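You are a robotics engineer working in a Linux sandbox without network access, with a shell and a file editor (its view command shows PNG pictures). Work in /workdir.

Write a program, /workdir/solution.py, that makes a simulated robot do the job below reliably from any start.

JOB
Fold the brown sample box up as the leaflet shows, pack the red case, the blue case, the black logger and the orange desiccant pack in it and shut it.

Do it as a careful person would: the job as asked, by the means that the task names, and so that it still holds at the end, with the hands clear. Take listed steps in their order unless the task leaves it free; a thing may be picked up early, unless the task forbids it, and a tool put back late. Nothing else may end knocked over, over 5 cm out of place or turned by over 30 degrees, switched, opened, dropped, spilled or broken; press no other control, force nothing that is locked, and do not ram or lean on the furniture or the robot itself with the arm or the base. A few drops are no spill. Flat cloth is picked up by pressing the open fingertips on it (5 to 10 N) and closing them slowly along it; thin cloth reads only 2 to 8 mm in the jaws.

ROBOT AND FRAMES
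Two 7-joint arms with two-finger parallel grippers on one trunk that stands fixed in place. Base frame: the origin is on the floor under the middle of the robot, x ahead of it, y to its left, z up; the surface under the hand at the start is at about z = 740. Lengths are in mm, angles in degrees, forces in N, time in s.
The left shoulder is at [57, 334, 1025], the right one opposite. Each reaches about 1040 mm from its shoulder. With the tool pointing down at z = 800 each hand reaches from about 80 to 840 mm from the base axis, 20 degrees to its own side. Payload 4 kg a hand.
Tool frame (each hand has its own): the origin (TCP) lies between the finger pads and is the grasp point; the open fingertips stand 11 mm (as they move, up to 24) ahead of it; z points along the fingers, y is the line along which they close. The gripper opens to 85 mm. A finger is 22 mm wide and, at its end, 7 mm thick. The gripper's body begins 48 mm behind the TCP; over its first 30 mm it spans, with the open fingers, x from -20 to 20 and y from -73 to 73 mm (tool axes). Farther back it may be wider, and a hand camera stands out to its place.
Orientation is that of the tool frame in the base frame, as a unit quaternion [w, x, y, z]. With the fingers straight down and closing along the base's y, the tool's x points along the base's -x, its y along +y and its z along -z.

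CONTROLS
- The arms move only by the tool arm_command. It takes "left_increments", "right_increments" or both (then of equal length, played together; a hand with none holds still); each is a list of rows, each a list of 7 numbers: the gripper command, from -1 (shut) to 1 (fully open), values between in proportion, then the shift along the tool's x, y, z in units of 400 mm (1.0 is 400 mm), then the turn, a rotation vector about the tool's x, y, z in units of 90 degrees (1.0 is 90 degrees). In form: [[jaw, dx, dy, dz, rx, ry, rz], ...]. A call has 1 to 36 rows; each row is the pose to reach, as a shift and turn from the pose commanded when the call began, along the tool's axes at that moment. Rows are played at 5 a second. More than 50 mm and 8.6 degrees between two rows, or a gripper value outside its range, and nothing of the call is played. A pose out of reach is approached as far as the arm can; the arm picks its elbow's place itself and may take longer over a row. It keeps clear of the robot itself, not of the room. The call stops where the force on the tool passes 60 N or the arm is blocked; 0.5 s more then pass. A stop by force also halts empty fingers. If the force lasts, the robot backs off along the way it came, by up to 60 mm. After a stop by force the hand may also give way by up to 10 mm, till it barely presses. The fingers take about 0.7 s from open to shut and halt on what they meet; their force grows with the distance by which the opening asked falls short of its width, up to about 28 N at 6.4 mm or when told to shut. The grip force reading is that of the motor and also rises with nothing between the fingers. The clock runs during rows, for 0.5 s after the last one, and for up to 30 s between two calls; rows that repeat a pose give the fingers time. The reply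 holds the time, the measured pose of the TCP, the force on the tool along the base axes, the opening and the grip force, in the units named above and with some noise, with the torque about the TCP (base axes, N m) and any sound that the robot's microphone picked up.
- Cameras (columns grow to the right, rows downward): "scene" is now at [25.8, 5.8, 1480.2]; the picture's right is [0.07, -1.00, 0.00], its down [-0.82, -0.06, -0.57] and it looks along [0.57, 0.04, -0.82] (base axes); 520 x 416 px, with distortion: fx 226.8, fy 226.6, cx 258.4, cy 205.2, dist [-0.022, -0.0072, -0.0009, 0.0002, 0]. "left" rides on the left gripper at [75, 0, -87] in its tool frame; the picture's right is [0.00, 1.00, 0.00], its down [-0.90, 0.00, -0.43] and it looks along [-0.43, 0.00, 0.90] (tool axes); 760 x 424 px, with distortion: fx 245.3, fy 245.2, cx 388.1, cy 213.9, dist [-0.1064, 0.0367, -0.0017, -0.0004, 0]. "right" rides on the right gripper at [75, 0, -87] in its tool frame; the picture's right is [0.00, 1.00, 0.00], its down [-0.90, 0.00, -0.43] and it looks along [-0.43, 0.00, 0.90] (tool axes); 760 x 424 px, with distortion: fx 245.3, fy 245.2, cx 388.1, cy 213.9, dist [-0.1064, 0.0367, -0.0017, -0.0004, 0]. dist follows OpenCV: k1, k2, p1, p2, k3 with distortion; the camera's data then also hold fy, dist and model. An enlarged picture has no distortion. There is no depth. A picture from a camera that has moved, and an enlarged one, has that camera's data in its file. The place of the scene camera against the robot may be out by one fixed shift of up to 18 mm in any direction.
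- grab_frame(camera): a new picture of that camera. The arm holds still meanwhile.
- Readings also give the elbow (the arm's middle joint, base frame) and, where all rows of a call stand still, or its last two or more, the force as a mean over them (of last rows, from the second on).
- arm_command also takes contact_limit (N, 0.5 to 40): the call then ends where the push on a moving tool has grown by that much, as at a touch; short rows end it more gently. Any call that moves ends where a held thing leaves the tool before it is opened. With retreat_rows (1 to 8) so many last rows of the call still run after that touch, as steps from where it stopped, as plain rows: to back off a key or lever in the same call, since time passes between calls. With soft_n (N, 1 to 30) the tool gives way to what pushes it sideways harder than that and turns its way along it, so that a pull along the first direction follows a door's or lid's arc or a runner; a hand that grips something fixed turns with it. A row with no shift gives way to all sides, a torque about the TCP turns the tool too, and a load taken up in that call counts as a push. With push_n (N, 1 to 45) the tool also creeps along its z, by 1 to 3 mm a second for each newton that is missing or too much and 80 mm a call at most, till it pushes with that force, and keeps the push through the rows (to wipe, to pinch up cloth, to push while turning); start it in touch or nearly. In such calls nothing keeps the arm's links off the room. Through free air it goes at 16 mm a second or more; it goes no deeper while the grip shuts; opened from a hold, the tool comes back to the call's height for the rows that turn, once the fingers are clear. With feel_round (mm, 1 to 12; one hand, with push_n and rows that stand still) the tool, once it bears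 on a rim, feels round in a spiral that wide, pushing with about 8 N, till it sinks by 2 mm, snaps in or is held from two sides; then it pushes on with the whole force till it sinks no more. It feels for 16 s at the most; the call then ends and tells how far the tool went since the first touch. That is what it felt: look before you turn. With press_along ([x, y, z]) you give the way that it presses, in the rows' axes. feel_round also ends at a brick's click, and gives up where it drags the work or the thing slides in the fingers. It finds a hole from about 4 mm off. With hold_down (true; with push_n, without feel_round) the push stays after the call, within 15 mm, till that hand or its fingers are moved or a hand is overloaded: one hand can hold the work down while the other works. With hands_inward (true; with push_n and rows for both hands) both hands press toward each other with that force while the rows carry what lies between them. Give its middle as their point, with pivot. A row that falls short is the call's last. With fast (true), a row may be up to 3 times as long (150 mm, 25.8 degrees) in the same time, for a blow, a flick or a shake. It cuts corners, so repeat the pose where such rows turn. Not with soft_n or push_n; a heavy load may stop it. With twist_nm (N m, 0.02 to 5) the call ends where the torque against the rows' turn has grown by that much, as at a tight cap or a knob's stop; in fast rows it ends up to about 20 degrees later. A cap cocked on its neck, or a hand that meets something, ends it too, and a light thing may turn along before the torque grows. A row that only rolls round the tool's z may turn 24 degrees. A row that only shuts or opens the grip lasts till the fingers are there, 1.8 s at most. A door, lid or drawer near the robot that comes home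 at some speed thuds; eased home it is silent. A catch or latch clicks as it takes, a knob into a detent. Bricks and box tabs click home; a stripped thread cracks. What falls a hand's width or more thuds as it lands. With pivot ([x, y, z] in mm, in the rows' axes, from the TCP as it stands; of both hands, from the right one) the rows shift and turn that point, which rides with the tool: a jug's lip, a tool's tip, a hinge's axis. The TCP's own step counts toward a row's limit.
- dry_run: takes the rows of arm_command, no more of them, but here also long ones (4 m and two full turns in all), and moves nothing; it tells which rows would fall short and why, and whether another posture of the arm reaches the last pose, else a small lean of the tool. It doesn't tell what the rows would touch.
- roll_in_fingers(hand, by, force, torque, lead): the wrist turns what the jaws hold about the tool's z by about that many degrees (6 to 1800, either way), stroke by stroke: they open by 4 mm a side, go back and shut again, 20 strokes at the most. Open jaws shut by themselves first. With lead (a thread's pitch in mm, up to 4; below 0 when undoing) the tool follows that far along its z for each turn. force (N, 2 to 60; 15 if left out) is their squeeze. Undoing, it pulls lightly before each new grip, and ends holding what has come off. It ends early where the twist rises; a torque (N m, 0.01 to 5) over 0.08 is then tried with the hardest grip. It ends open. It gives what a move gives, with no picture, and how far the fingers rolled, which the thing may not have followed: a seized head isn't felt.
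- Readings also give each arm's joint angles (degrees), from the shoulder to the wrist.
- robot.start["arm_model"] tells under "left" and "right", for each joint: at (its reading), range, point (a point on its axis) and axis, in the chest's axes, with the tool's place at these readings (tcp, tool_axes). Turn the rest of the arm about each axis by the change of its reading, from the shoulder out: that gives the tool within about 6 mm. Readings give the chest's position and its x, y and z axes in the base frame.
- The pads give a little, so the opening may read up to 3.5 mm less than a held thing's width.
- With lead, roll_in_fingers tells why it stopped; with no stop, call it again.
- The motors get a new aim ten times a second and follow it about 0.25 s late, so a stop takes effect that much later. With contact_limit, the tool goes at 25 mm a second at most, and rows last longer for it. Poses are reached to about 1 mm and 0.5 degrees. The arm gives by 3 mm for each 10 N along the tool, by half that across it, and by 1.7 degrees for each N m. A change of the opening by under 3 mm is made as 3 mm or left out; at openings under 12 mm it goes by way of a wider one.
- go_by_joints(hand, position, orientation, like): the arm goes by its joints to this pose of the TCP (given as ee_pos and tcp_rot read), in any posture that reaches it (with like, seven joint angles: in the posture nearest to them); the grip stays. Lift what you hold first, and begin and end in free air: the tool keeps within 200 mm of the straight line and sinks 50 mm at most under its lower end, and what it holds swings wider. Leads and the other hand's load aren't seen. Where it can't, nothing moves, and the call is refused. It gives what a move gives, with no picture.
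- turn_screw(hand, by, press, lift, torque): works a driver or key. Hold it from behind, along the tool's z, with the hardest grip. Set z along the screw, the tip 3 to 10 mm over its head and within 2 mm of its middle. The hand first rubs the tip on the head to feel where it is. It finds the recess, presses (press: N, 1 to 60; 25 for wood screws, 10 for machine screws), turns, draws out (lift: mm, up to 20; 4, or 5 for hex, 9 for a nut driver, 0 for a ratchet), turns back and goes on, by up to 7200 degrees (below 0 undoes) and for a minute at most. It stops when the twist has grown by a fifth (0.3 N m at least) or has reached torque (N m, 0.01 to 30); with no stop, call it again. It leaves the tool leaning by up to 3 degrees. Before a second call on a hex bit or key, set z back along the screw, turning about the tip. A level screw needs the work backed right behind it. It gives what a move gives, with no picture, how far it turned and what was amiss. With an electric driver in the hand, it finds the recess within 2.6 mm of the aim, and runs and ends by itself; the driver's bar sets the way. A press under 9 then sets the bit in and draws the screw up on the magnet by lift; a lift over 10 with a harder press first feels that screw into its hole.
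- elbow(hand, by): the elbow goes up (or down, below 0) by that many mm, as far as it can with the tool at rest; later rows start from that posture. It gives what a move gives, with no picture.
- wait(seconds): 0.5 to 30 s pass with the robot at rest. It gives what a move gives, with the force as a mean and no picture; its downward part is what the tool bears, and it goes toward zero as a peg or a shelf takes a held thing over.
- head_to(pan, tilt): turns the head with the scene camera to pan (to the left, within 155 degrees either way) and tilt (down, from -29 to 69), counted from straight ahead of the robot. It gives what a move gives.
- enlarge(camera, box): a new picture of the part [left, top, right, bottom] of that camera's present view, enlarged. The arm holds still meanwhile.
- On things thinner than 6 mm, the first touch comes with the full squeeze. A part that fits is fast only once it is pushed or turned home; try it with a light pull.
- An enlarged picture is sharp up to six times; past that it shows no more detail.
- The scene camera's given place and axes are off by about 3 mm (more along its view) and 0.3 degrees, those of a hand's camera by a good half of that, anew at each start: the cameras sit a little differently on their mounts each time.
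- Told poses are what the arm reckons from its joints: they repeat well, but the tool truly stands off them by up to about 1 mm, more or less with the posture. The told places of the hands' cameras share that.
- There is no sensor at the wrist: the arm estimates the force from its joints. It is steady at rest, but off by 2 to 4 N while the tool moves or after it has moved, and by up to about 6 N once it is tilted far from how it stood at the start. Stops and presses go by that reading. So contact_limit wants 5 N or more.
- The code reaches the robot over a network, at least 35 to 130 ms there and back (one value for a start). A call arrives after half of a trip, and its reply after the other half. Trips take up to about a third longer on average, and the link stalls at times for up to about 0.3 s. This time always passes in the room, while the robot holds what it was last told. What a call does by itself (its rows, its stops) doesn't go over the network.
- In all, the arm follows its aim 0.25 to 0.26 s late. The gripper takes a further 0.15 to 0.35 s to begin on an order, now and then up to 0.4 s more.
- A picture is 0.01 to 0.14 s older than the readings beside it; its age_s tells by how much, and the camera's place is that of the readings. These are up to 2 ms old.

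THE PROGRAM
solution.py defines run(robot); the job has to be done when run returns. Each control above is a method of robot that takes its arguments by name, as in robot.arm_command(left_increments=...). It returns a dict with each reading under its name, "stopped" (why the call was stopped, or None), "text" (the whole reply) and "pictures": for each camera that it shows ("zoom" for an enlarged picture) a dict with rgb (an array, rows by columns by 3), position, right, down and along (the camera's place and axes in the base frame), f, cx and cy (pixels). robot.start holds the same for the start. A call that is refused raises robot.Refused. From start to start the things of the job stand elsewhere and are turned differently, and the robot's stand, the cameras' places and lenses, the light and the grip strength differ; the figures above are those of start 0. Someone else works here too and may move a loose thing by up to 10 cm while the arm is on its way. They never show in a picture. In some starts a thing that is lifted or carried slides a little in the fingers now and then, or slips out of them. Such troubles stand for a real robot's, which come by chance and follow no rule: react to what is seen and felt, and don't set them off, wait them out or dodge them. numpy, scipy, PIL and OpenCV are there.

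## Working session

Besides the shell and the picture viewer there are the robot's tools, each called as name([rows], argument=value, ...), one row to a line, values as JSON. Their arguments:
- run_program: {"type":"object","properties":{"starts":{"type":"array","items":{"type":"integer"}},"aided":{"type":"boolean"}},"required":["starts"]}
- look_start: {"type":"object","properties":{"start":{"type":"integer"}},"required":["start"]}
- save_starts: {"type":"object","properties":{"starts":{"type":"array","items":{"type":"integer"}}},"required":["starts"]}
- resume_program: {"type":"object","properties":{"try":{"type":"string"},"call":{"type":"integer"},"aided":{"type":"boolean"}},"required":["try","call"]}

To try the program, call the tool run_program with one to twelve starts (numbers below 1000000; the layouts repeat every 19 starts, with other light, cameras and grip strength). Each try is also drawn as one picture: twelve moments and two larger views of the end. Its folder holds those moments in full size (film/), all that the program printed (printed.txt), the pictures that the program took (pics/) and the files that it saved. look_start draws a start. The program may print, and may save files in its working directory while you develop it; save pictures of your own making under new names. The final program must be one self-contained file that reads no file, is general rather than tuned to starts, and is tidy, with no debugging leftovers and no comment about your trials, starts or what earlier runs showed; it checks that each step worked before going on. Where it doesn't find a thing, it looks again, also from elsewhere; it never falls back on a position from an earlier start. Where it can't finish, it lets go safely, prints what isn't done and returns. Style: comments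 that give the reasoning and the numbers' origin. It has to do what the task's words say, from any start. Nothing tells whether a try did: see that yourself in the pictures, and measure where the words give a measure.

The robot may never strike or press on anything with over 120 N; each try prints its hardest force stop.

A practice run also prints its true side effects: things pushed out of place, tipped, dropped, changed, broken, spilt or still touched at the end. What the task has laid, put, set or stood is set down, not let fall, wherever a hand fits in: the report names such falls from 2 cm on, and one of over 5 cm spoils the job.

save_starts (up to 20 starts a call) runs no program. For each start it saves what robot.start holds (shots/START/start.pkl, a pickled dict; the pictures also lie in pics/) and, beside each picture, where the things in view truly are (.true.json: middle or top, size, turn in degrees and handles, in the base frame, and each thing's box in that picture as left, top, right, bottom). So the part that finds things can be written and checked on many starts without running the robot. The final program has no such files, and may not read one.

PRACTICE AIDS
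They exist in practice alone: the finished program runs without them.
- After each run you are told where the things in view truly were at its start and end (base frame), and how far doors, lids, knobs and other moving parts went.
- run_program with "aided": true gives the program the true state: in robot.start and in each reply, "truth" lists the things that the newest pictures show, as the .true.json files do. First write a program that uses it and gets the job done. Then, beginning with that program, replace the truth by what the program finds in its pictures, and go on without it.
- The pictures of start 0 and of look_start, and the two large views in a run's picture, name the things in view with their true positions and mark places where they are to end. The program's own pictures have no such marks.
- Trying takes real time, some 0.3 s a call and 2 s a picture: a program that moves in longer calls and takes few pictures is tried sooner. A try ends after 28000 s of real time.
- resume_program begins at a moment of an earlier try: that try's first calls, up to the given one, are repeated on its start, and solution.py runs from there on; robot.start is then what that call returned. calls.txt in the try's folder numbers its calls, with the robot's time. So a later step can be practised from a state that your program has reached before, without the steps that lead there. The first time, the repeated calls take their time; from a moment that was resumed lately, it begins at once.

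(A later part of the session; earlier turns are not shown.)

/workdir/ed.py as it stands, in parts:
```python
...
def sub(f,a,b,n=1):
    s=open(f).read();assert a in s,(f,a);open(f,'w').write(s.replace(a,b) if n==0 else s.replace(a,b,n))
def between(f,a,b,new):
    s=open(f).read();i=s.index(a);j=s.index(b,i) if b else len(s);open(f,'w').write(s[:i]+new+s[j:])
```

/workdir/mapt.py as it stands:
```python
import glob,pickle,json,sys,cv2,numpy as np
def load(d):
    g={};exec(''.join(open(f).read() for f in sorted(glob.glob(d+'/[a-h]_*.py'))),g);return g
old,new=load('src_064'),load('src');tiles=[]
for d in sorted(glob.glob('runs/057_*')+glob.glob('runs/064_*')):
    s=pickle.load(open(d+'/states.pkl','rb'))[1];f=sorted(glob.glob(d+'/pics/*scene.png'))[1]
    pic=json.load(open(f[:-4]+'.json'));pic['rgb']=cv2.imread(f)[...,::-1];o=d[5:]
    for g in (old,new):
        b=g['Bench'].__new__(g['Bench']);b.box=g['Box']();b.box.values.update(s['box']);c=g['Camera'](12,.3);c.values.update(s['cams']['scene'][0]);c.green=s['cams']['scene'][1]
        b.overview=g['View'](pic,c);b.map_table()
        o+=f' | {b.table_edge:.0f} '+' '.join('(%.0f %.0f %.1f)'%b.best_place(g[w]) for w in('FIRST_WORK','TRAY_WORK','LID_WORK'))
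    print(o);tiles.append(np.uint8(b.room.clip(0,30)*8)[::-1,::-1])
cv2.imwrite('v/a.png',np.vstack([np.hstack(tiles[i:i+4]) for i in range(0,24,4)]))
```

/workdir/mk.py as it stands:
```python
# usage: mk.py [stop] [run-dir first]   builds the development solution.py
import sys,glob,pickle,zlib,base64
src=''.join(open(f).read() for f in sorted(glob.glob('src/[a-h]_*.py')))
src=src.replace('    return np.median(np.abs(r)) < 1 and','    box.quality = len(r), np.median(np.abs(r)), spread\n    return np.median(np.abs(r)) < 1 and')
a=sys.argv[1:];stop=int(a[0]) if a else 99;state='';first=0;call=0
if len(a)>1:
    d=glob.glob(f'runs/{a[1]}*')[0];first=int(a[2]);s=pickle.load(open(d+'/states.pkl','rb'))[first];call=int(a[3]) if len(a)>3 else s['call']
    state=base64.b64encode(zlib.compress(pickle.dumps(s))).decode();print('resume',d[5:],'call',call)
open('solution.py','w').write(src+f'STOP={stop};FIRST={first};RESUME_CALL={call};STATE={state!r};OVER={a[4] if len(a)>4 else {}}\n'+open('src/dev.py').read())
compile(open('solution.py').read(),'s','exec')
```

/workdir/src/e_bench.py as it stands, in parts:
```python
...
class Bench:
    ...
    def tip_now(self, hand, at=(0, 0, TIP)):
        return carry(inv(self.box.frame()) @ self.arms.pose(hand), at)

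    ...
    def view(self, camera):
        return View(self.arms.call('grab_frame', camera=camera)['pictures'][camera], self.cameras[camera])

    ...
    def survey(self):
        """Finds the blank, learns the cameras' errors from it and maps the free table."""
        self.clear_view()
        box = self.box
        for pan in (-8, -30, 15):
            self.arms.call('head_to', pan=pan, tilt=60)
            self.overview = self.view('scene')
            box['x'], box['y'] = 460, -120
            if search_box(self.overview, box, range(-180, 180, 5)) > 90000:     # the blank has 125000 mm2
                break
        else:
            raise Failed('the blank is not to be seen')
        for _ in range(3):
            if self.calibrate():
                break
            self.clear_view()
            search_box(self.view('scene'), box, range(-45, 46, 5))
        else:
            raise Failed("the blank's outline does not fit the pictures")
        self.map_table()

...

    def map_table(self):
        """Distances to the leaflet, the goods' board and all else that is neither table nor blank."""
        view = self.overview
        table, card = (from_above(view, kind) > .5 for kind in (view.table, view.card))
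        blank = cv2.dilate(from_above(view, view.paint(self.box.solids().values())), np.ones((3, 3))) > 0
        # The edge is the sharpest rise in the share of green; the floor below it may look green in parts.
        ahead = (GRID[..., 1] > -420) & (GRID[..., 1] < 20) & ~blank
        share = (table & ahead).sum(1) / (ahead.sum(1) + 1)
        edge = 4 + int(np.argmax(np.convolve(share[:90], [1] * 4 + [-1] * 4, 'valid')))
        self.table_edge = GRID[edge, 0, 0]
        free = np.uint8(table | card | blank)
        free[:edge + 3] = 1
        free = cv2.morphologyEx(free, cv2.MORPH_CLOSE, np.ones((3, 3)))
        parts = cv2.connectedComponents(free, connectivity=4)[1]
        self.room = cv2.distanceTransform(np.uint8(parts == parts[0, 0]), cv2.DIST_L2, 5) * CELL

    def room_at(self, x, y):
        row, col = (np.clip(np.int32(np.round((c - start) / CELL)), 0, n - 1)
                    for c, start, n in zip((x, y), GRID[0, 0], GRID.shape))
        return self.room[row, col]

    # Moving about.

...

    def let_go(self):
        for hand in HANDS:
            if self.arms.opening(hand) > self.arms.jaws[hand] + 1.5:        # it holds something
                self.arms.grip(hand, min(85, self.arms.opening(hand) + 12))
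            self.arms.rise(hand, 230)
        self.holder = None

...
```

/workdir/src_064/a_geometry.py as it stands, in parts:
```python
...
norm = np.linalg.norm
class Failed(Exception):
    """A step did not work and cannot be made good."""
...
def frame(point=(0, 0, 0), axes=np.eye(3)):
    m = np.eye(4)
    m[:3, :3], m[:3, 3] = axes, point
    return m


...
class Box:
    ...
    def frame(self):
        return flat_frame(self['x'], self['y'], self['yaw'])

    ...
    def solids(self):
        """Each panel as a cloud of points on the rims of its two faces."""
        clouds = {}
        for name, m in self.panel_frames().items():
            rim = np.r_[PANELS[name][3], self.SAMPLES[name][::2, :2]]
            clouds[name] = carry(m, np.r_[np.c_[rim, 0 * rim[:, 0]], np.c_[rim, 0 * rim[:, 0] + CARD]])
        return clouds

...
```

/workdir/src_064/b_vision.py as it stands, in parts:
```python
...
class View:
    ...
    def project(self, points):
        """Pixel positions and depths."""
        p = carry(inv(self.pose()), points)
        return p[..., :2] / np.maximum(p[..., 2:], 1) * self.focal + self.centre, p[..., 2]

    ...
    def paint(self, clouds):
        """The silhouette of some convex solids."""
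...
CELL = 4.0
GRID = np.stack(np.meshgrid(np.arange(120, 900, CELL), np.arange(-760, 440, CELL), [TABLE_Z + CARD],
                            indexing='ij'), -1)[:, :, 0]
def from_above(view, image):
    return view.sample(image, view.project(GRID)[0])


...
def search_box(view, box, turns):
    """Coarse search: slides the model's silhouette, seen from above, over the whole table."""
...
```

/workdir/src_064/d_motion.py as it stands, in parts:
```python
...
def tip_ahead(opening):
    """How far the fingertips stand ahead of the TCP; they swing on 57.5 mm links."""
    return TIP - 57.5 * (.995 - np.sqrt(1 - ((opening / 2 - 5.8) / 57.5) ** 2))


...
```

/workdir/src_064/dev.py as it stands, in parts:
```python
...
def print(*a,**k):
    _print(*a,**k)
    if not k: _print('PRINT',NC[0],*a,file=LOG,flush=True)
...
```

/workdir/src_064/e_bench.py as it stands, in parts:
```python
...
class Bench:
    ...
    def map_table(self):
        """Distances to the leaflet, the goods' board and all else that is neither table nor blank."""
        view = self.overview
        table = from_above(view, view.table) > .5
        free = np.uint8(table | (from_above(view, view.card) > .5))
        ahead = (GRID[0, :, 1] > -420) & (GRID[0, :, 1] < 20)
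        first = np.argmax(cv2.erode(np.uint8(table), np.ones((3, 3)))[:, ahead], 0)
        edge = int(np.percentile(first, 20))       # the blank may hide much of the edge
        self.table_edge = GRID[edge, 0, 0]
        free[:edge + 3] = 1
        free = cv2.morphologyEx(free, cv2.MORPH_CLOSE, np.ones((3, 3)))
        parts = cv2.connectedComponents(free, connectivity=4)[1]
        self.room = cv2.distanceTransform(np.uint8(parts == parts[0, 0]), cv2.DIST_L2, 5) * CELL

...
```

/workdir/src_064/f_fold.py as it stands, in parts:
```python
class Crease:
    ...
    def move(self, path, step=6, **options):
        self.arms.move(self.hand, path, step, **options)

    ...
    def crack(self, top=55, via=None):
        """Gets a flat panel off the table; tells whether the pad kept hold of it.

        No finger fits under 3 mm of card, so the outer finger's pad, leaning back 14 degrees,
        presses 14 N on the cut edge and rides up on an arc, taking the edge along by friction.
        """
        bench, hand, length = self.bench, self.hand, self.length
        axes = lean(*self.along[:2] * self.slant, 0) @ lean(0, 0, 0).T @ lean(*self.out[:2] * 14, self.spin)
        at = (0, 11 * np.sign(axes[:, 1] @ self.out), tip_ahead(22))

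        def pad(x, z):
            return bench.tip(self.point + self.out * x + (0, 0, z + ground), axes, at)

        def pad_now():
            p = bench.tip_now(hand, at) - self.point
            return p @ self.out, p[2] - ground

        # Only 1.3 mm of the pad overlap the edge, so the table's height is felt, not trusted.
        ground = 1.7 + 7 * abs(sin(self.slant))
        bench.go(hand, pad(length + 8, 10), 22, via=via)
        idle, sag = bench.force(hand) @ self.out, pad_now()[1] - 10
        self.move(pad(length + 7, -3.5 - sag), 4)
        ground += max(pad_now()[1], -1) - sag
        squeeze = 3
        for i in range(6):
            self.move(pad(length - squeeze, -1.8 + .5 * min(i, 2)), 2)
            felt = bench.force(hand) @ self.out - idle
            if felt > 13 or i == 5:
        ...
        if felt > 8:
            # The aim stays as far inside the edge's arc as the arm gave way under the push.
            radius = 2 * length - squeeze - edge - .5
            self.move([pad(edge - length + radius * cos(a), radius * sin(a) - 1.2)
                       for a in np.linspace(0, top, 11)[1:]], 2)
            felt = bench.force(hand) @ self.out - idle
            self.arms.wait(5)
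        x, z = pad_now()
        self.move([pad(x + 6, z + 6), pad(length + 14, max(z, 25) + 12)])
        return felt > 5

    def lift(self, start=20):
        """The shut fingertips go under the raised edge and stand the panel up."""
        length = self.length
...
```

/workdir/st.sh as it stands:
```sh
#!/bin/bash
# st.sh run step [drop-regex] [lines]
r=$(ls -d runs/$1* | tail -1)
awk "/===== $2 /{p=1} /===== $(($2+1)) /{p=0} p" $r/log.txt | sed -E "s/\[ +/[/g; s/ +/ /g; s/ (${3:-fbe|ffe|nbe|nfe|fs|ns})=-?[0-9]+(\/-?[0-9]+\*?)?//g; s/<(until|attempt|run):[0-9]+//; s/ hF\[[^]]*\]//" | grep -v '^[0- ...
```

View /workdir/v/b.png

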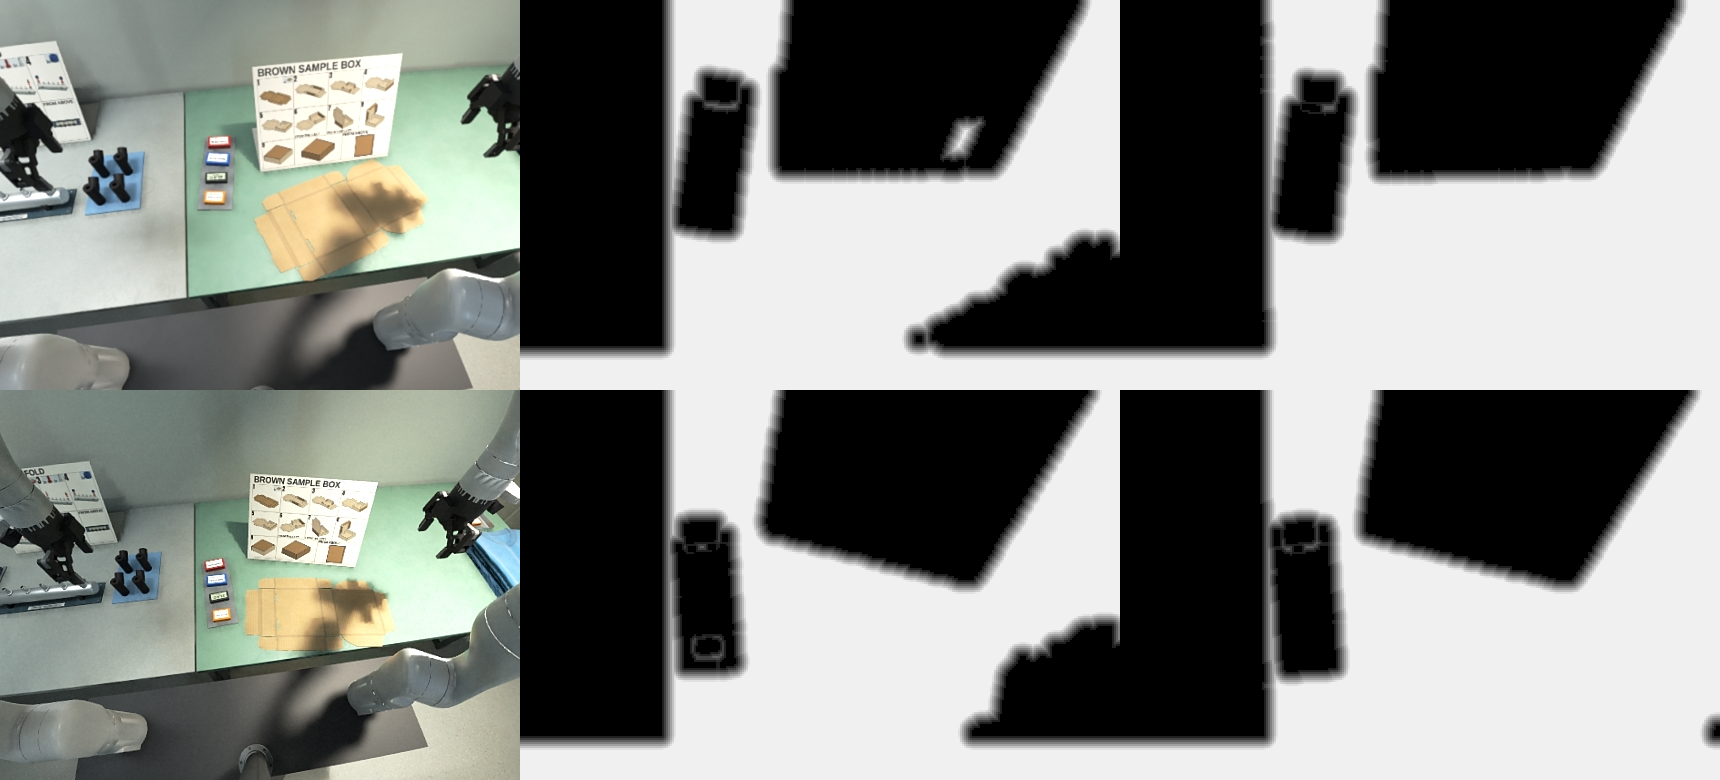

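```bash
cd /workdir; cat > px.py <<'EOF'
import glob,pickle,json,sys,cv2,numpy as np
np.set_printoptions(precision=2,suppress=True)
g={};exec(''.join(open(f).read() for f in sorted(glob.glob('src/[a-h]_*.py'))),g)
for d in ['runs/057_start196','runs/057_start205','runs/064_start225','runs/064_start215']:
    s=pickle.load(open(d+'/states.pkl','rb'))[1];f=sorted(glob.glob(d+'/pics/*scene.png'))[1]
    pic=json.load(open(f[:-4]+'.json'));pic['rgb']=cv2.imread(f)[...,::-1];c=g['Camera'](12,.3);c.values.update(s['cams']['scene'][0]);c.green=s['cams']['scene'][1]
    v=g['View'](pic,c);print(d,np.array(c.green))
    e=100 if '225' in d else 0
    for n,p in dict(a=(230+e,-650,740),b=(300+e,-650,740),c=(350+e,-700,740),d=(230+e,-450,740),good=(400,150,740),grey=(400,300,740),board=(580,30,745),leaf=(640,-300,760)).items():
        x,y=v.project(np.array(p,float))[0].round().astype(int);print('  ',n,v.rgb[y,x].round(),'red %.2f yel %.2f y-r %.2f warm %.2f'%(v.red[y,x],v.yellow[y,x],v.yellow[y,x]-v.red[y,x],v.warmth[y,x]),v.table[y,x])
EOF
python3 px.py
```

```text
runs/057_start196 [-0.18  0.14]
   a [241. 255. 242.] red 0.13 yel -0.09 y-r -0.21 warm 0.04 False
   b [234. 254. 237.] red 0.10 yel -0.07 y-r -0.17 warm 0.03 False
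   c [230. 255. 234.] red 0.08 yel -0.05 y-r -0.13 warm 0.03 False
   d [237. 255. 238.] red 0.11 yel -0.07 y-r -0.18 warm 0.04 False
   good [109. 133. 115.] red -0.02 yel 0.00 y-r 0.02 warm -0.01 True
   grey [178. 184. 176.] red 0.14 yel -0.09 y-r -0.24 warm 0.05 False
   board [133. 139. 138.] red 0.14 yel -0.14 y-r -0.28 warm 0.01 False
   leaf [179. 140. 100.] red 0.41 yel 0.19 y-r -0.22 warm 0.60 False
runs/057_start205 [-0.17  0.15]
   a [240. 254. 241.] red 0.12 yel -0.10 y-r -0.21 warm 0.02 False
   b [235. 252. 237.] red 0.10 yel -0.09 y-r -0.19 warm 0.01 False
   c [231. 255. 235.] red 0.08 yel -0.07 y-r -0.15 warm 0.00 False
   d [254. 253. 196.] red 0.18 yel 0.10 y-r -0.08 warm 0.27 False
   good [ 82. 100.  82.] red -0.02 yel 0.04 y-r 0.06 warm 0.01 True
   grey [150. 157. 147.] red 0.13 yel -0.09 y-r -0.22 warm 0.04 False
   board [142. 140. 134.] red 0.19 yel -0.11 y-r -0.30 warm 0.07 False
   leaf [229. 224. 211.] red 0.19 yel -0.09 y-r -0.28 warm 0.10 False
runs/064_start225 [-0.23  0.05]
   a [235. 255. 255.] red 0.15 yel -0.05 y-r -0.20 warm 0.10 False
   b [231. 254. 255.] red 0.13 yel -0.05 y-r -0.18 warm 0.08 False
   c [230. 255. 255.] red 0.13 yel -0.05 y-r -0.18 warm 0.08 False
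   d [59. 83. 77.] red -0.09 yel 0.01 y-r 0.10 warm -0.08 True
   good [136. 178. 170.] red -0.04 yel -0.00 y-r 0.04 warm -0.04 True
   grey [171. 183. 191.] red 0.16 yel -0.09 y-r -0.25 warm 0.07 False
   board [129. 168. 160.] red -0.02 yel -0.01 y-r 0.02 warm -0.03 True
   leaf [175. 218. 207.] red 0.01 yel 0.00 y-r -0.01 warm 0.02 True
runs/064_start215 [-0.22  0.12]
   a [183. 212. 190.] red 0.07 yel -0.02 y-r -0.09 warm 0.06 True
   b [181. 212. 190.] red 0.06 yel -0.02 y-r -0.07 warm 0.04 True
   c [173. 208. 185.] red 0.04 yel -0.01 y-r -0.05 warm 0.03 True
   d [180. 209. 189.] red 0.07 yel -0.03 y-r -0.10 warm 0.05 True
   good [ 84. 103.  93.] red 0.01 yel -0.03 y-r -0.04 warm -0.01 True
   grey [133. 140. 138.] red 0.17 yel -0.11 y-r -0.28 warm 0.06 False
   board [ 96. 100. 102.] red 0.18 yel -0.14 y-r -0.31 warm 0.04 False
   leaf [127. 103.  76.] red 0.42 yel 0.16 y-r -0.26 warm 0.58 False
```

```bash
cd /workdir; python3 - <<'EOF'
from ed import *
sub('e_bench.py','edge = 4 + int','edge = 5 + int')
sub('e_bench.py','''        parts = cv2.connectedComponents(free, connectivity=4)[1]
''','''        # Glare bleaches the table too, but unlike a thing it has no darker parts.
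        parts = cv2.connectedComponents(1 - free)[1]
        dark = from_above(view, view.rgb[..., 1]) < 190
        free[(np.bincount(parts.flat, dark.flat) < .05 * np.bincount(parts.flat))[parts]] = 1
        parts = cv2.connectedComponents(free, connectivity=4)[1]
''')
EOF
python3 mapt.py | cut -d'|' -f1,3
```

```text
057_start190 | 296 (468 -74 0.0) (432 -162 0.0) (428 -130 0.0)
057_start191 | 296 (440 -150 0.0) (440 -150 0.0) (452 -114 0.0)
057_start192 | 248 (440 -150 0.0) (436 -158 0.0) (448 -118 0.0)
057_start193 | 248 (440 -150 0.0) (432 -162 0.0) (424 -134 0.0)
057_start194 | 296 (436 -158 0.0) (436 -158 0.0) (448 -118 0.0)
057_start196 | 200 (396 -222 0.2) (396 -222 0.2) (404 -146 0.1)
057_start197 | 296 (452 -126 0.0) (452 -126 0.0) (472 -98 0.0)
057_start198 | 292 (428 -174 0.0) (428 -174 0.0) (452 -114 0.0)
057_start203 | 244 (408 -206 0.1) (408 -206 0.1) (424 -134 0.0)
057_start205 | 200 (384 -230 0.5) (348 -250 2.1) (340 -170 2.6)
057_start206 | 292 (428 -174 0.0) (412 -198 0.0) (468 -102 0.0)
057_start208 | 244 (456 -114 0.0) (444 -142 0.0) (464 -106 0.0)
064_start214 | 344 (468 -74 0.0) (464 -90 0.0) (500 -74 0.0)
064_start215 | 200 (392 -226 0.3) (356 -254 1.6) (368 -166 1.1)
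064_start217 | 292 (428 -174 0.0) (428 -174 0.0) (452 -114 0.0)
064_start218 | 296 (416 -194 0.0) (416 -194 0.0) (424 -134 0.0)
064_start219 | 244 (424 -178 0.0) (424 -178 0.0) (424 -134 0.0)
064_start220 | 248 (416 -190 0.0) (404 -210 0.1) (412 -142 0.0)
064_start221 | 244 (440 -150 0.0) (440 -150 0.0) (452 -114 0.0)
064_start223 | 248 (432 -166 0.0) (416 -190 0.0) (436 -126 0.0)
064_start224 | 200 (380 -234 0.6) (344 -254 2.3) (336 -174 2.8)
064_start225 | 292 (428 -174 0.0) (412 -198 0.0) (468 -102 0.0)
064_start226 | 200 (408 -202 0.1) (376 -250 0.8) (392 -154 0.3)
064_start227 | 244 (456 -114 0.0) (444 -142 0.0) (464 -106 0.0)
```

View /workdir/v/a.png

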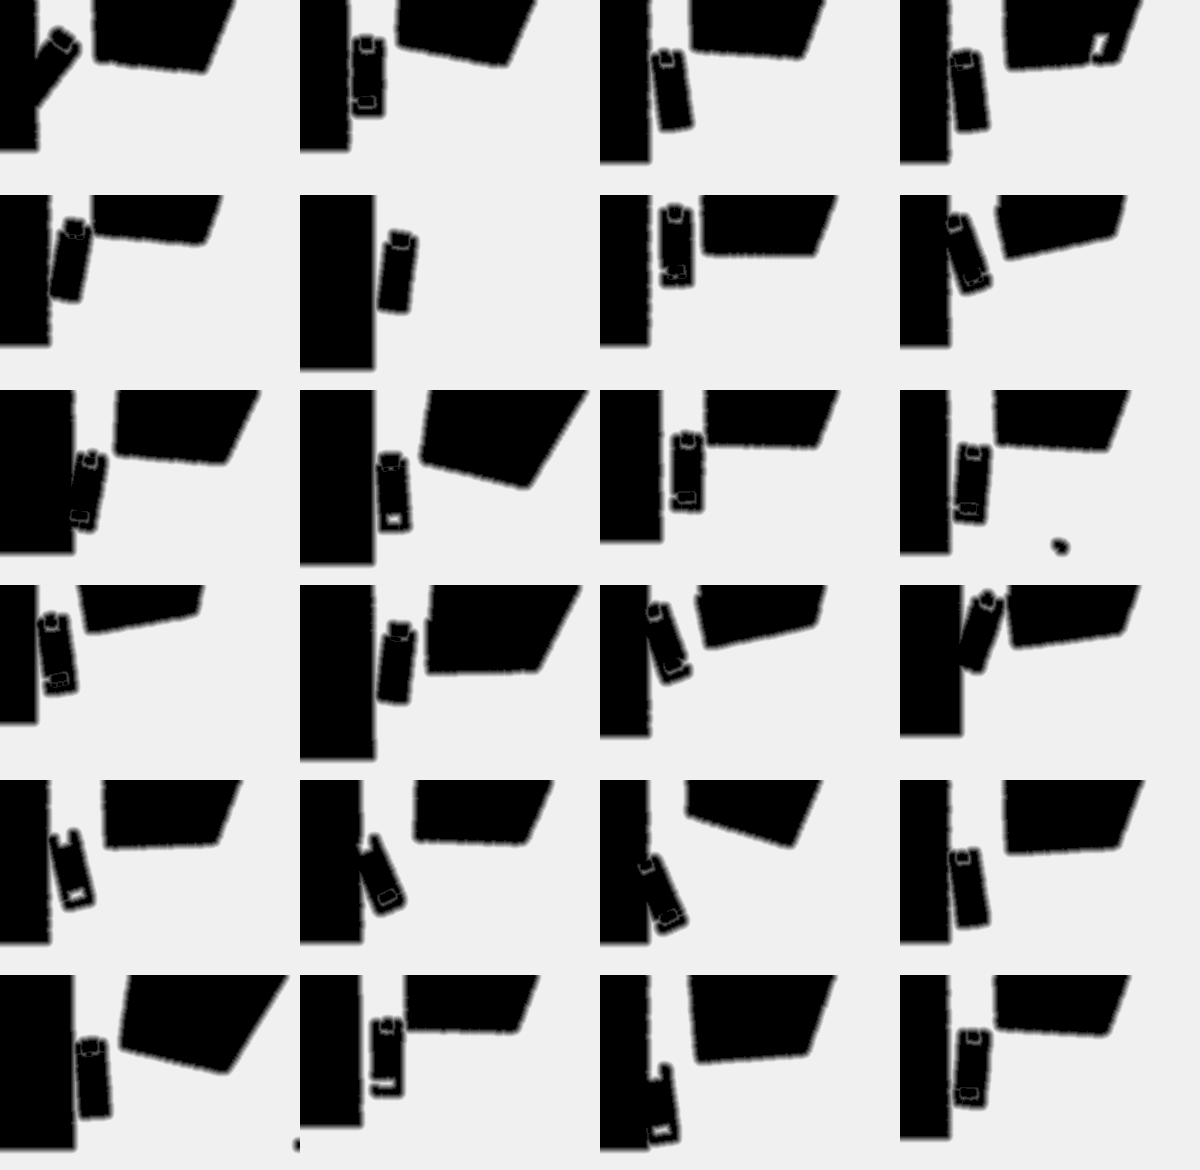

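```bash
cd /workdir; python3 - <<'EOF'
from ed import *
sub('e_bench.py','table, card = (from_above(view, kind) > .5 for kind in (view.table, view.card))','table = from_above(view, view.table) > .5')
sub('e_bench.py','np.uint8(table | card | blank)','np.uint8(table | blank)')
sub('e_bench.py','''        free[(np.bincount''','''        n=np.bincount(parts.flat);print([(int(a),round(b/a,3)) for a,b in zip(n[1:],np.bincount(parts.flat,dark.flat)[1:]) if a>30 or b/a>.02])#DBG
        free[(np.bincount''')
sub('e_bench.py','< .05 * np','< .02 * np')
EOF
python3 mapt.py | grep -v '^0' | sed 's/np.float64//g' | cut -c1-200; sed -i '/#DBG/d' src/e_bench.py;  python3 mapt.py | cut -d'|' -f1,3 | grep -E "196|205|215|224|226"
```

```text
[(6654, (0.962)), (7867, (0.588))]
[(6847, (1.0)), (1983, (0.887)), (6555, (0.733))]
[(7457, (0.996)), (1989, (0.862)), (6136, (0.584))]
[(7412, (1.0)), (1983, (0.905)), (7542, (0.658))]
[(6891, (1.0)), (2036, (0.846)), (4928, (0.441))]
[(2933, (0.005)), (12212, (0.567)), (1901, (0.774)), (10631, (0.199))]
[(6879, (1.0)), (1952, (0.913)), (6814, (0.637))]
[(43, (0.0)), (8752, (0.913)), (5786, (0.386))]
[(13274, (0.989)), (8252, (0.69))]
[(2624, (0.0)), (12212, (0.941)), (1828, (0.787)), (11015, (0.217))]
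[(8691, (0.999)), (1831, (0.822)), (6270, (0.393))]
[(44, (0.864)), (7426, (1.0)), (1949, (0.927)), (6539, (0.828))]
[(4624, (1.0)), (1978, (0.884)), (4136, (0.689))]
[(12202, (0.997)), (1965, (0.856)), (10651, (0.404))]
[(8726, (0.358)), (5703, (0.355))]
[(10699, (0.975)), (6194, (0.448))]
[(7416, (0.402)), (1900, (0.795)), (7574, (0.354))]
[(11258, (0.974)), (7145, (0.558))]
[(8898, (0.968)), (5857, (0.472))]
[(7421, (1.0)), (1920, (0.928)), (8190, (0.816))]
[(8, (1.0)), (12186, (1.0)), (1928, (0.966)), (11126, (0.817))]
[(2619, (0.0)), (8653, (0.986)), (1869, (0.793)), (6281, (0.292))]
[(9799, (0.255)), (9958, (0.265))]
[(7407, (1.0)), (1933, (0.894)), (6494, (0.775))]
057_start196 | 200 (396 -222 0.2) (356 -254 1.6) (368 -166 1.1)
057_start205 | 200 (384 -230 0.5) (348 -250 2.1) (340 -170 2.6)
064_start215 | 200 (392 -226 0.3) (356 -254 1.6) (368 -166 1.1)
064_start224 | 200 (380 -234 0.6) (344 -254 2.3) (336 -174 2.8)
064_start226 | 200 (408 -202 0.1) (376 -250 0.8) (392 -154 0.3)
```

View /workdir/v/a.png

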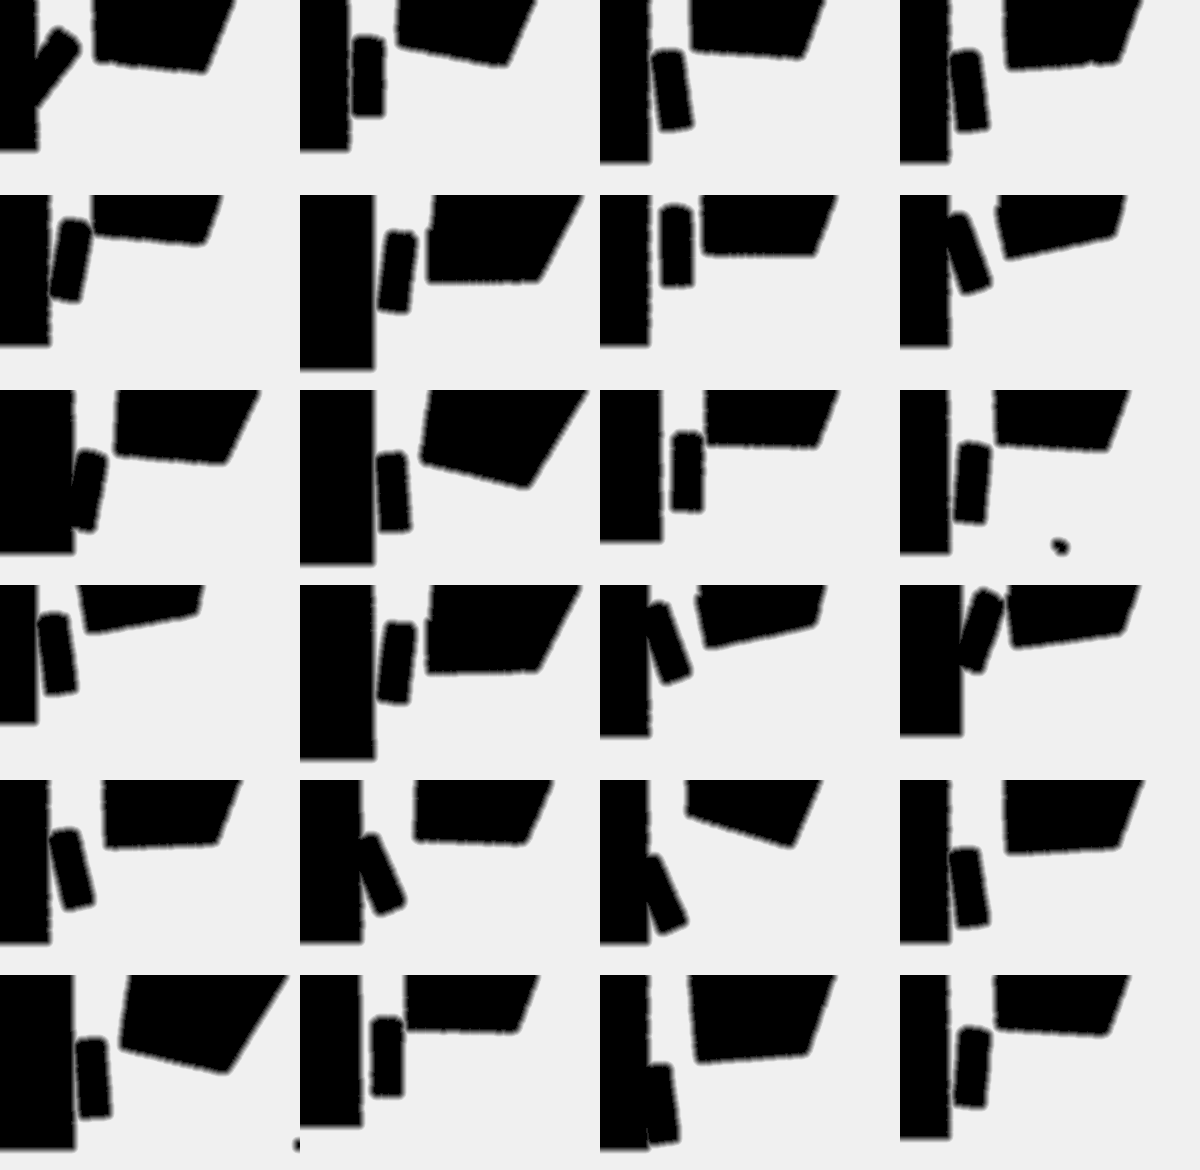

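```bash
cd /workdir; python3 - <<'EOF'
from ed import *
between('e_bench.py','    def map_table','    def room_at','''    def map_table(self):
        """Distances to the leaflet, the goods' board and all else that is neither table nor blank."""
        view = self.overview
        table, card, model = (from_above(view, kind) > .5 for kind in
                              (view.table, view.card, view.paint(self.box.solids().values())))
        parts = cv2.connectedComponents(cv2.dilate(np.uint8(card | model), np.ones((3, 3))))[1]
        blank = np.isin(parts, parts[model])
        # The edge is the sharpest rise in the share of green: the floor below may look green in parts.
        ahead = (GRID[..., 1] > -420) & (GRID[..., 1] < 20) & ~blank
        share = (table & ahead).sum(1) / (ahead.sum(1) + 1)
        edge = 5 + int(np.argmax(np.convolve(share[:90], [1] * 4 + [-1] * 4, 'valid')))
        self.table_edge = GRID[edge, 0, 0]
        free = np.uint8(table | blank)
        free[:edge + 3] = 1
        free = cv2.morphologyEx(free, cv2.MORPH_CLOSE, np.ones((3, 3)))
        # Glare bleaches the table, but unlike a thing such a patch has no darker parts.
        parts = cv2.connectedComponents(1 - free)[1]
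        dark = from_above(view, view.rgb[..., 1]) < 190
        free[(np.bincount(parts.flat, dark.flat) < .03 * np.bincount(parts.flat))[parts]] = 1
        self.room = cv2.distanceTransform(free, cv2.DIST_L2, 5) * CELL

''')
sub('e_bench.py','''            search_box(self.view('scene'), box, range(-45, 46, 5))
        else:
            raise Failed("the blank's''','''            self.overview = self.view('scene')
            search_box(self.overview, box, range(-45, 46, 5))
        else:
            raise Failed("the blank's''')
sub('e_bench.py','''    def let_go(self):''','''    def nudge(self, way):
        """The holding finger drags the box by about (u, v)."""
        hand = self.holder[0]
        start, shift = self.tip_now(hand), self.box.frame()[:3, :2] @ way
        for _ in range(6):          # the arm gives way by up to 15 mm before the box follows
            self.arms.move(hand, frame(shift / 2) @ self.arms.aim[hand], 3)
            if norm(self.tip_now(hand) - start) > norm(way):
                break
        self.box['x'] += shift[0]
        self.box['y'] += shift[1]

    def let_go(self):''')
sub('f_fold.py','''        at = (0, 11 * np.sign(axes[:, 1] @ self.out), tip_ahead(22))
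''','''        jaws = 22 + abs(self.slant) / 3.5        # so wide that the inner finger stays off the card
        at = (0, jaws / 2 * np.sign(axes[:, 1] @ self.out), tip_ahead(jaws))
''')
sub('f_fold.py','pad(length + 8, 10), 22, via','pad(length + 8, 10), jaws, via')
sub('f_fold.py','''        self.move([pad(x + 6, z + 6), pad(length + 14, max(z, 25) + 12)])
        return felt > 5''','''        self.move([pad(x + 6, z + 6), pad(length + 14, max(z, 25) + 12)])
        if felt < 5 and -8 < pad(length, 0)[0, 3] - bench.table_edge < 25:
            # The pad may have met the table's own edge instead: let the card overhang that.
            bench.nudge(self.out[:2] * 10)
        return felt > 5''')
EOF
python3 mapt.py | cut -d'|' -f1,3 | head -24 | cut -c1-80 | awk '{printf "%s %s %s %s %s; ", $1,$3,$6,$9,$12}'; python3 - <<'EOF'
import cv2
a=cv2.imread('/workdir/v/a.png');cv2.imwrite('/workdir/v/a.png',cv2.resize(a,None,fx=.6,fy=.6))
EOF
```

```text
057_start190 296 0.0) 0.0) 0.0); 057_start191 296 0.0) 0.0) 0.0); 057_start192 248 0.0) 0.0) 0.0); 057_start193 248 0.0) 0.0) 0.0); 057_start194 296 0.0) 0.0) 0.0); 057_start196 200 0.2) 1.6) 1.1); 057_start197 296 0.0) 0.0) 0.0); 057_start198 292 0.0) 0.0) 0.0); 057_start203 244 0.1) 0.1) 0.0); 057_start205 200 0.5) 2.1) 2.6); 057_start206 292 0.0) 0.0) 0.0); 057_start208 244 0.0) 0.0) 0.0); 064_start214 344 0.0) 0.0) 0.0); 064_start215 200 0.3) 1.6) 1.1); 064_start217 292 0.0) 0.0) 0.0); 064_start218 296 0.0) 0.0) 0.0); 064_start219 244 0.0) 0.0) 0.0); 064_start220 452 187.9) 339.3) 115.3); 064_start221 432 76.6) 126.9) 82.8); 064_start223 248 0.0) 0.0) 0.0); 064_start224 200 0.6) 2.3) 2.8); 064_start225 292 0.0) 0.0) 0.0); 064_start226 200 0.1) 0.8) 0.3); 064_start227 244 0.0) 0.0) 0.0); 
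```

View /workdir/v/a.png

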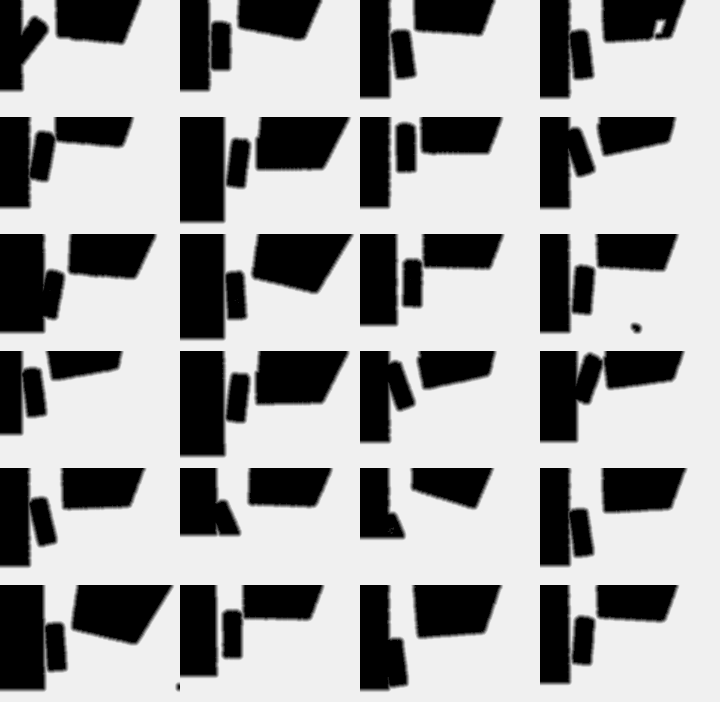

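```bash
cd /workdir; python3 - <<'EOF'
from ed import *
sub('e_bench.py','share = (table & ahead).sum(1) / (ahead.sum(1) + 1)','share = 1 - (ahead & ~table).sum(1) / (ahead.sum(1) + 1)')
EOF
python3 mapt.py | cut -d'|' -f1,3 | head -24 | cut -c1-80 | awk '{printf "%s %s %s %s %s; ", substr($1,10),$3,$6,$9,$12}'; echo; python3 mk.py 16 064_start214 15
```

```text
190 296 0.0) 0.0) 0.0); 191 296 0.0) 0.0) 0.0); 192 248 0.0) 0.0) 0.0); 193 248 0.0) 0.0) 0.0); 194 296 0.0) 0.0) 0.0); 196 200 0.2) 1.6) 1.1); 197 296 0.0) 0.0) 0.0); 198 292 0.0) 0.0) 0.0); 203 244 0.1) 0.1) 0.0); 205 200 0.5) 2.1) 2.6); 206 292 0.0) 0.0) 0.0); 208 244 0.0) 0.0) 0.0); 214 344 0.0) 0.0) 0.0); 215 200 0.3) 1.6) 1.1); 217 292 0.0) 0.0) 0.0); 218 296 0.0) 0.0) 0.0); 219 244 0.0) 0.0) 0.0); 220 248 0.0) 0.1) 0.0); 221 244 0.0) 0.0) 0.0); 223 248 0.0) 0.0) 0.0); 224 200 0.6) 2.3) 2.8); 225 292 0.0) 0.0) 0.0); 226 200 0.1) 0.8) 0.3); 227 244 0.0) 0.0) 0.0); 
resume 064_start214 call 358
```

resume_program(try="064_start214", call=358, aided=true)

```text
start 214: the program ran to its end; ended at 704 s after 41 calls; force stops 0; side effects: box lid is still touched; picture: runs/070_start214/film.png
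truly, at the start (base frame, mm): brown sample box middle [533.0, -80.0, 741.0], turned 157.0 degrees; red case middle [508.0, 195.0, 755.0], turned -79.0 degrees; brown sample box inside top [532.0, -81.0, 743.0], turned 157.0 degrees; blue case middle [579.0, 205.0, 755.0], turned -86.0 degrees; black logger middle [650.0, 215.0, 754.0], turned -80.0 degrees; orange desiccant pack middle [721.0, 226.0, 755.0], turned -84.0 degrees; brown sample box back wall middle [491.0, -177.0, 741.0], turned to -0.0 degrees (shut 90.0, open 0.0); brown sample box left back ear middle [598.0, -222.0, 741.0], turned to 0.0 degrees (shut 90.0, open 0.0); brown sample box lid middle [452.0, -270.0, 741.0], turned to -0.0 degrees (shut 90.0, open 0.0); brown sample box left side middle [639.0, -125.0, 741.0], turned to 0.0 degrees (shut 90.0, open 0.0); brown sample box right back ear middle [385.0, -131.0, 741.0], turned to 0.0 degrees (shut 90.0, open 0.0); brown sample box left lid wing middle [547.0, -314.0, 741.0], turned to 0.0 degrees (shut 90.0, open 0.0); brown sample box right side middle [426.0, -34.0, 741.0], turned to 0.0 degrees (shut 90.0, open 0.0); brown sample box right lid wing middle [353.0, -231.0, 741.0], turned to 0.0 degrees (shut 90.0, open 0.0); brown sample box front wall middle [574.0, 17.0, 741.0], turned to -0.0 degrees (shut 90.0, open 0.0); brown sample box left front ear middle [681.0, -26.0, 741.0], turned to -0.0 degrees (shut 90.0, open 0.0)
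truly, at the end (base frame, mm): brown sample box middle [470.0, -105.0, 785.0], turned -179.0 degrees; red case middle [508.0, 195.0, 755.0], turned -79.0 degrees; brown sample box inside top [470.0, -107.0, 786.0], turned -179.0 degrees; blue case middle [579.0, 205.0, 755.0], turned -86.0 degrees; black logger middle [650.0, 215.0, 754.0], turned -80.0 degrees; brown sample box lid middle [473.0, -298.0, 741.0], turned to 0.1 degrees (shut 90.0, open 0.0); brown sample box right lid wing middle [387.0, -303.0, 760.0], turned to 94.4 degrees (shut 90.0, open 0.0); brown sample box left lid wing middle [558.0, -300.0, 760.0], turned to 95.3 degrees (shut 90.0, open 0.0); brown sample box lid flap middle [474.0, -386.0, 757.0], turned to 53.9 degrees (shut 90.0, open 0.0); brown sample box back wall middle [471.0, -198.0, 741.0], turned to 32.6 degrees (shut 90.0, open 0.0); brown sample box right back ear middle [406.0, -187.0, 762.0], turned to 84.4 degrees (shut 90.0, open 0.0); brown sample box left back ear middle [536.0, -185.0, 763.0], turned to 85.6 degrees (shut 90.0, open 0.0); brown sample box right side middle [379.0, -119.0, 806.0], turned to 89.5 degrees (shut 90.0, open 0.0); brown sample box left side middle [562.0, -117.0, 806.0], turned to 89.5 degrees (shut 90.0, open 0.0); brown sample box wall top middle [470.0, -65.0, 868.0], turned to 92.7 degrees (shut 90.0, open 0.0); brown sample box inner wall middle [469.0, -55.0, 846.0], turned to 86.5 degrees (shut 90.0, open 0.0)
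truly, parts that move: brown sample box back wall turns from 90 (shut) to 0 (open) degrees: -0 at the start, -0 to 32.7 on the way, 32.6 at the end; brown sample box left back ear turns from 90 (shut) to 0 (open) degrees: 0 at the start, 0 to 85.7 on the way, 85.6 at the end; brown sample box lid turns from 90 (shut) to 0 (open) degrees: -0 at the start, -0 to 0.1 on the way, 0.1 at the end; brown sample box left side turns from 90 (shut) to 0 (open) degrees: 0 at the start, 0 to 89.6 on the way, 89.5 at the end; brown sample box right back ear turns from 90 (shut) to 0 (open) degrees: 0 at the start, 0 to 84.5 on the way, 84.4 at the end; brown sample box left lid wing turns from 90 (shut) to 0 (open) degrees: 0 at the start, 0 to 95.4 on the way, 95.3 at the end; brown sample box right side turns from 90 (shut) to 0 (open) degrees: 0 at the start, 0 to 89.5 on the way, 89.5 at the end; brown sample box right lid wing turns from 90 (shut) to 0 (open) degrees: 0 at the start, 0 to 158.7 on the way, 94.4 at the end
finished 399
```

```bash
cd /workdir; ./st.sh 070 15 'fbe|ffe|nbe|nfe|fs|ns|iw|wt|flap|fw|bw' 1,60 140 | grep -v " go:" | sed -E 's/<[a-z]+:[0-9]+//'
```

```text
===== 15 fold the lid's near wing call 358 t 630.8
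359 brace:851 L[1.9 -211.4 6.5] e[7.4 -10.1 27. ] F[2. -5.2 24.3] w0/0 |
363 crack:1012 R[-116.5 -216.7 6.1] e[0.3 0.5 0.7] F[-0.2 1.2 3.1] w34/0 |
364 crack:1016 R[-110.7 -217. 5.9] e[-3.8 0.2 -0.1] F[-8.3 -1.3 3.4] w36/0 |
365 crack:1016 R[-110.4 -217. 5.8] e[-5.9 0.2 -0.7] F[-11.9 -1.8 3.7] w36/0 |
366 crack:1016 R[-110.1 -217.2 6. ] e[-7. -0. -1.] F[-14.1 -1.8 1.6] w37/0 |
367 crack:1026 R[-88.3 -217.8 31.9] e[0.6 -0.6 -0.3] F[0.9 -0.5 1. ] w34/0 |
369 crack:1031 R[-123.4 -217.4 44.9] e[0.3 -0.2 0. ] F[1.4 0.3 2.4] w34/0 |
370 nudge:858 L[3.1 -210.1 6.6] e[13.3 -8.7 27. ] F[7.3 -4.9 23.9] w0/34 |
371 nudge:858 L[0.3 -208.9 6.4] e[15.4 -7.6 26.8] F[9.6 -5.3 22.6] w0/34 |
372 nudge:858 L[-3. -208. 6.5] e[17. -6.8 26.9] F[11.6 -3. 24.3] w0/34 |
373 nudge:858 L[-6.8 -207.4 6.2] e[18.2 -6.2 26.7] F[13.1 -2.1 23.3] w0/34 |
376 LOOK measure:1111 0.6s at [469.9 -92.1 0.6] ERR[0.1 -0.2 -0.4] n221 r0.28
377 brace:851 L[-0.3 -211.1 6.1] e[10.5 -6.9 28.7] F[4.4 1.2 28.3] w0/34 |
378 brace:851 L[-0.3 -211. 6.2] e[10. -9.9 27.9] F[5.4 -3.8 26.2] w0/34 |
381 crack:1012 R[-115.7 -217.9 6. ] e[0.9 -0.7 0.5] F[0.6 -1.5 1. ] w34/0 |
382 crack:1016 R[-108.2 -216.5 6.4] e[-1.4 0.7 0.2] F[-4.8 -2.3 0.6] w35/0 |
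383 crack:1016 R[-107.7 -216.4 6.4] e[-2.5 0.7 -0.3] F[-8.2 -2.4 0.3] w35/0 |
384 crack:1016 R[-107.6 -216.3 7.1] e[-3.8 0.8 -0.1] F[-10.2 -2.6 -0.2] w36/0 |
385 crack:1016 R[-107.4 -216.3 6.8] e[-5. 0.8 -0.3] F[-12.2 -2.7 0.8] w36/0 |
386 crack:1026 R[-94.4 -216.4 36. ] e[-6.5 0.7 1.9] F[-14.3 -1.7 9.5] w36/0 | nw=49
388 crack:1031 R[-123.1 -217.4 47.5] e[0.5 -0.3 -0.5] F[2.9 0.5 0.2] w34/0 | nw=28
391 LOOK measure:1111 0.9s at [470. -92.1 0.6] ERR[0.2 -0.3 -0.4] n225 r0.31 nw=28/28
392 lift:1040 R[-147. -214.3 37.2] e[0.2 0.1 -0.8] F[1.3 -1.1 0.6] w0/0 | nw=28
393 lift:1041 R[-92.6 -213.3 30.2] e[-2.1 1.3 -0.7] F[-3.1 1.3 -0.9] w0/0 | nw=100
394 overfold:1054 R[-67.6 -237.9 18.3] e[-1.7 1.6 1.3] F[-3.1 1.6 4.6] w0/0 | nw=158
396 overfold:1058 R[-124.5 -239.1 57.3] e[-0.2 0.5 -0.6] F[1.7 0.2 0.1] w0/0 | nw=94
399 LOOK measure:1111 0.6s at [470.1 -91.9 0.8] ERR[0.3 -0.1 -0.2] n264 r0.41 nw=93/94
399 DONE at [470.1 -91.9 0.8] ERR[0.3 -0.1 -0.2] n264 r0.41 nw=93/94
PRINT 399 finished 399
```

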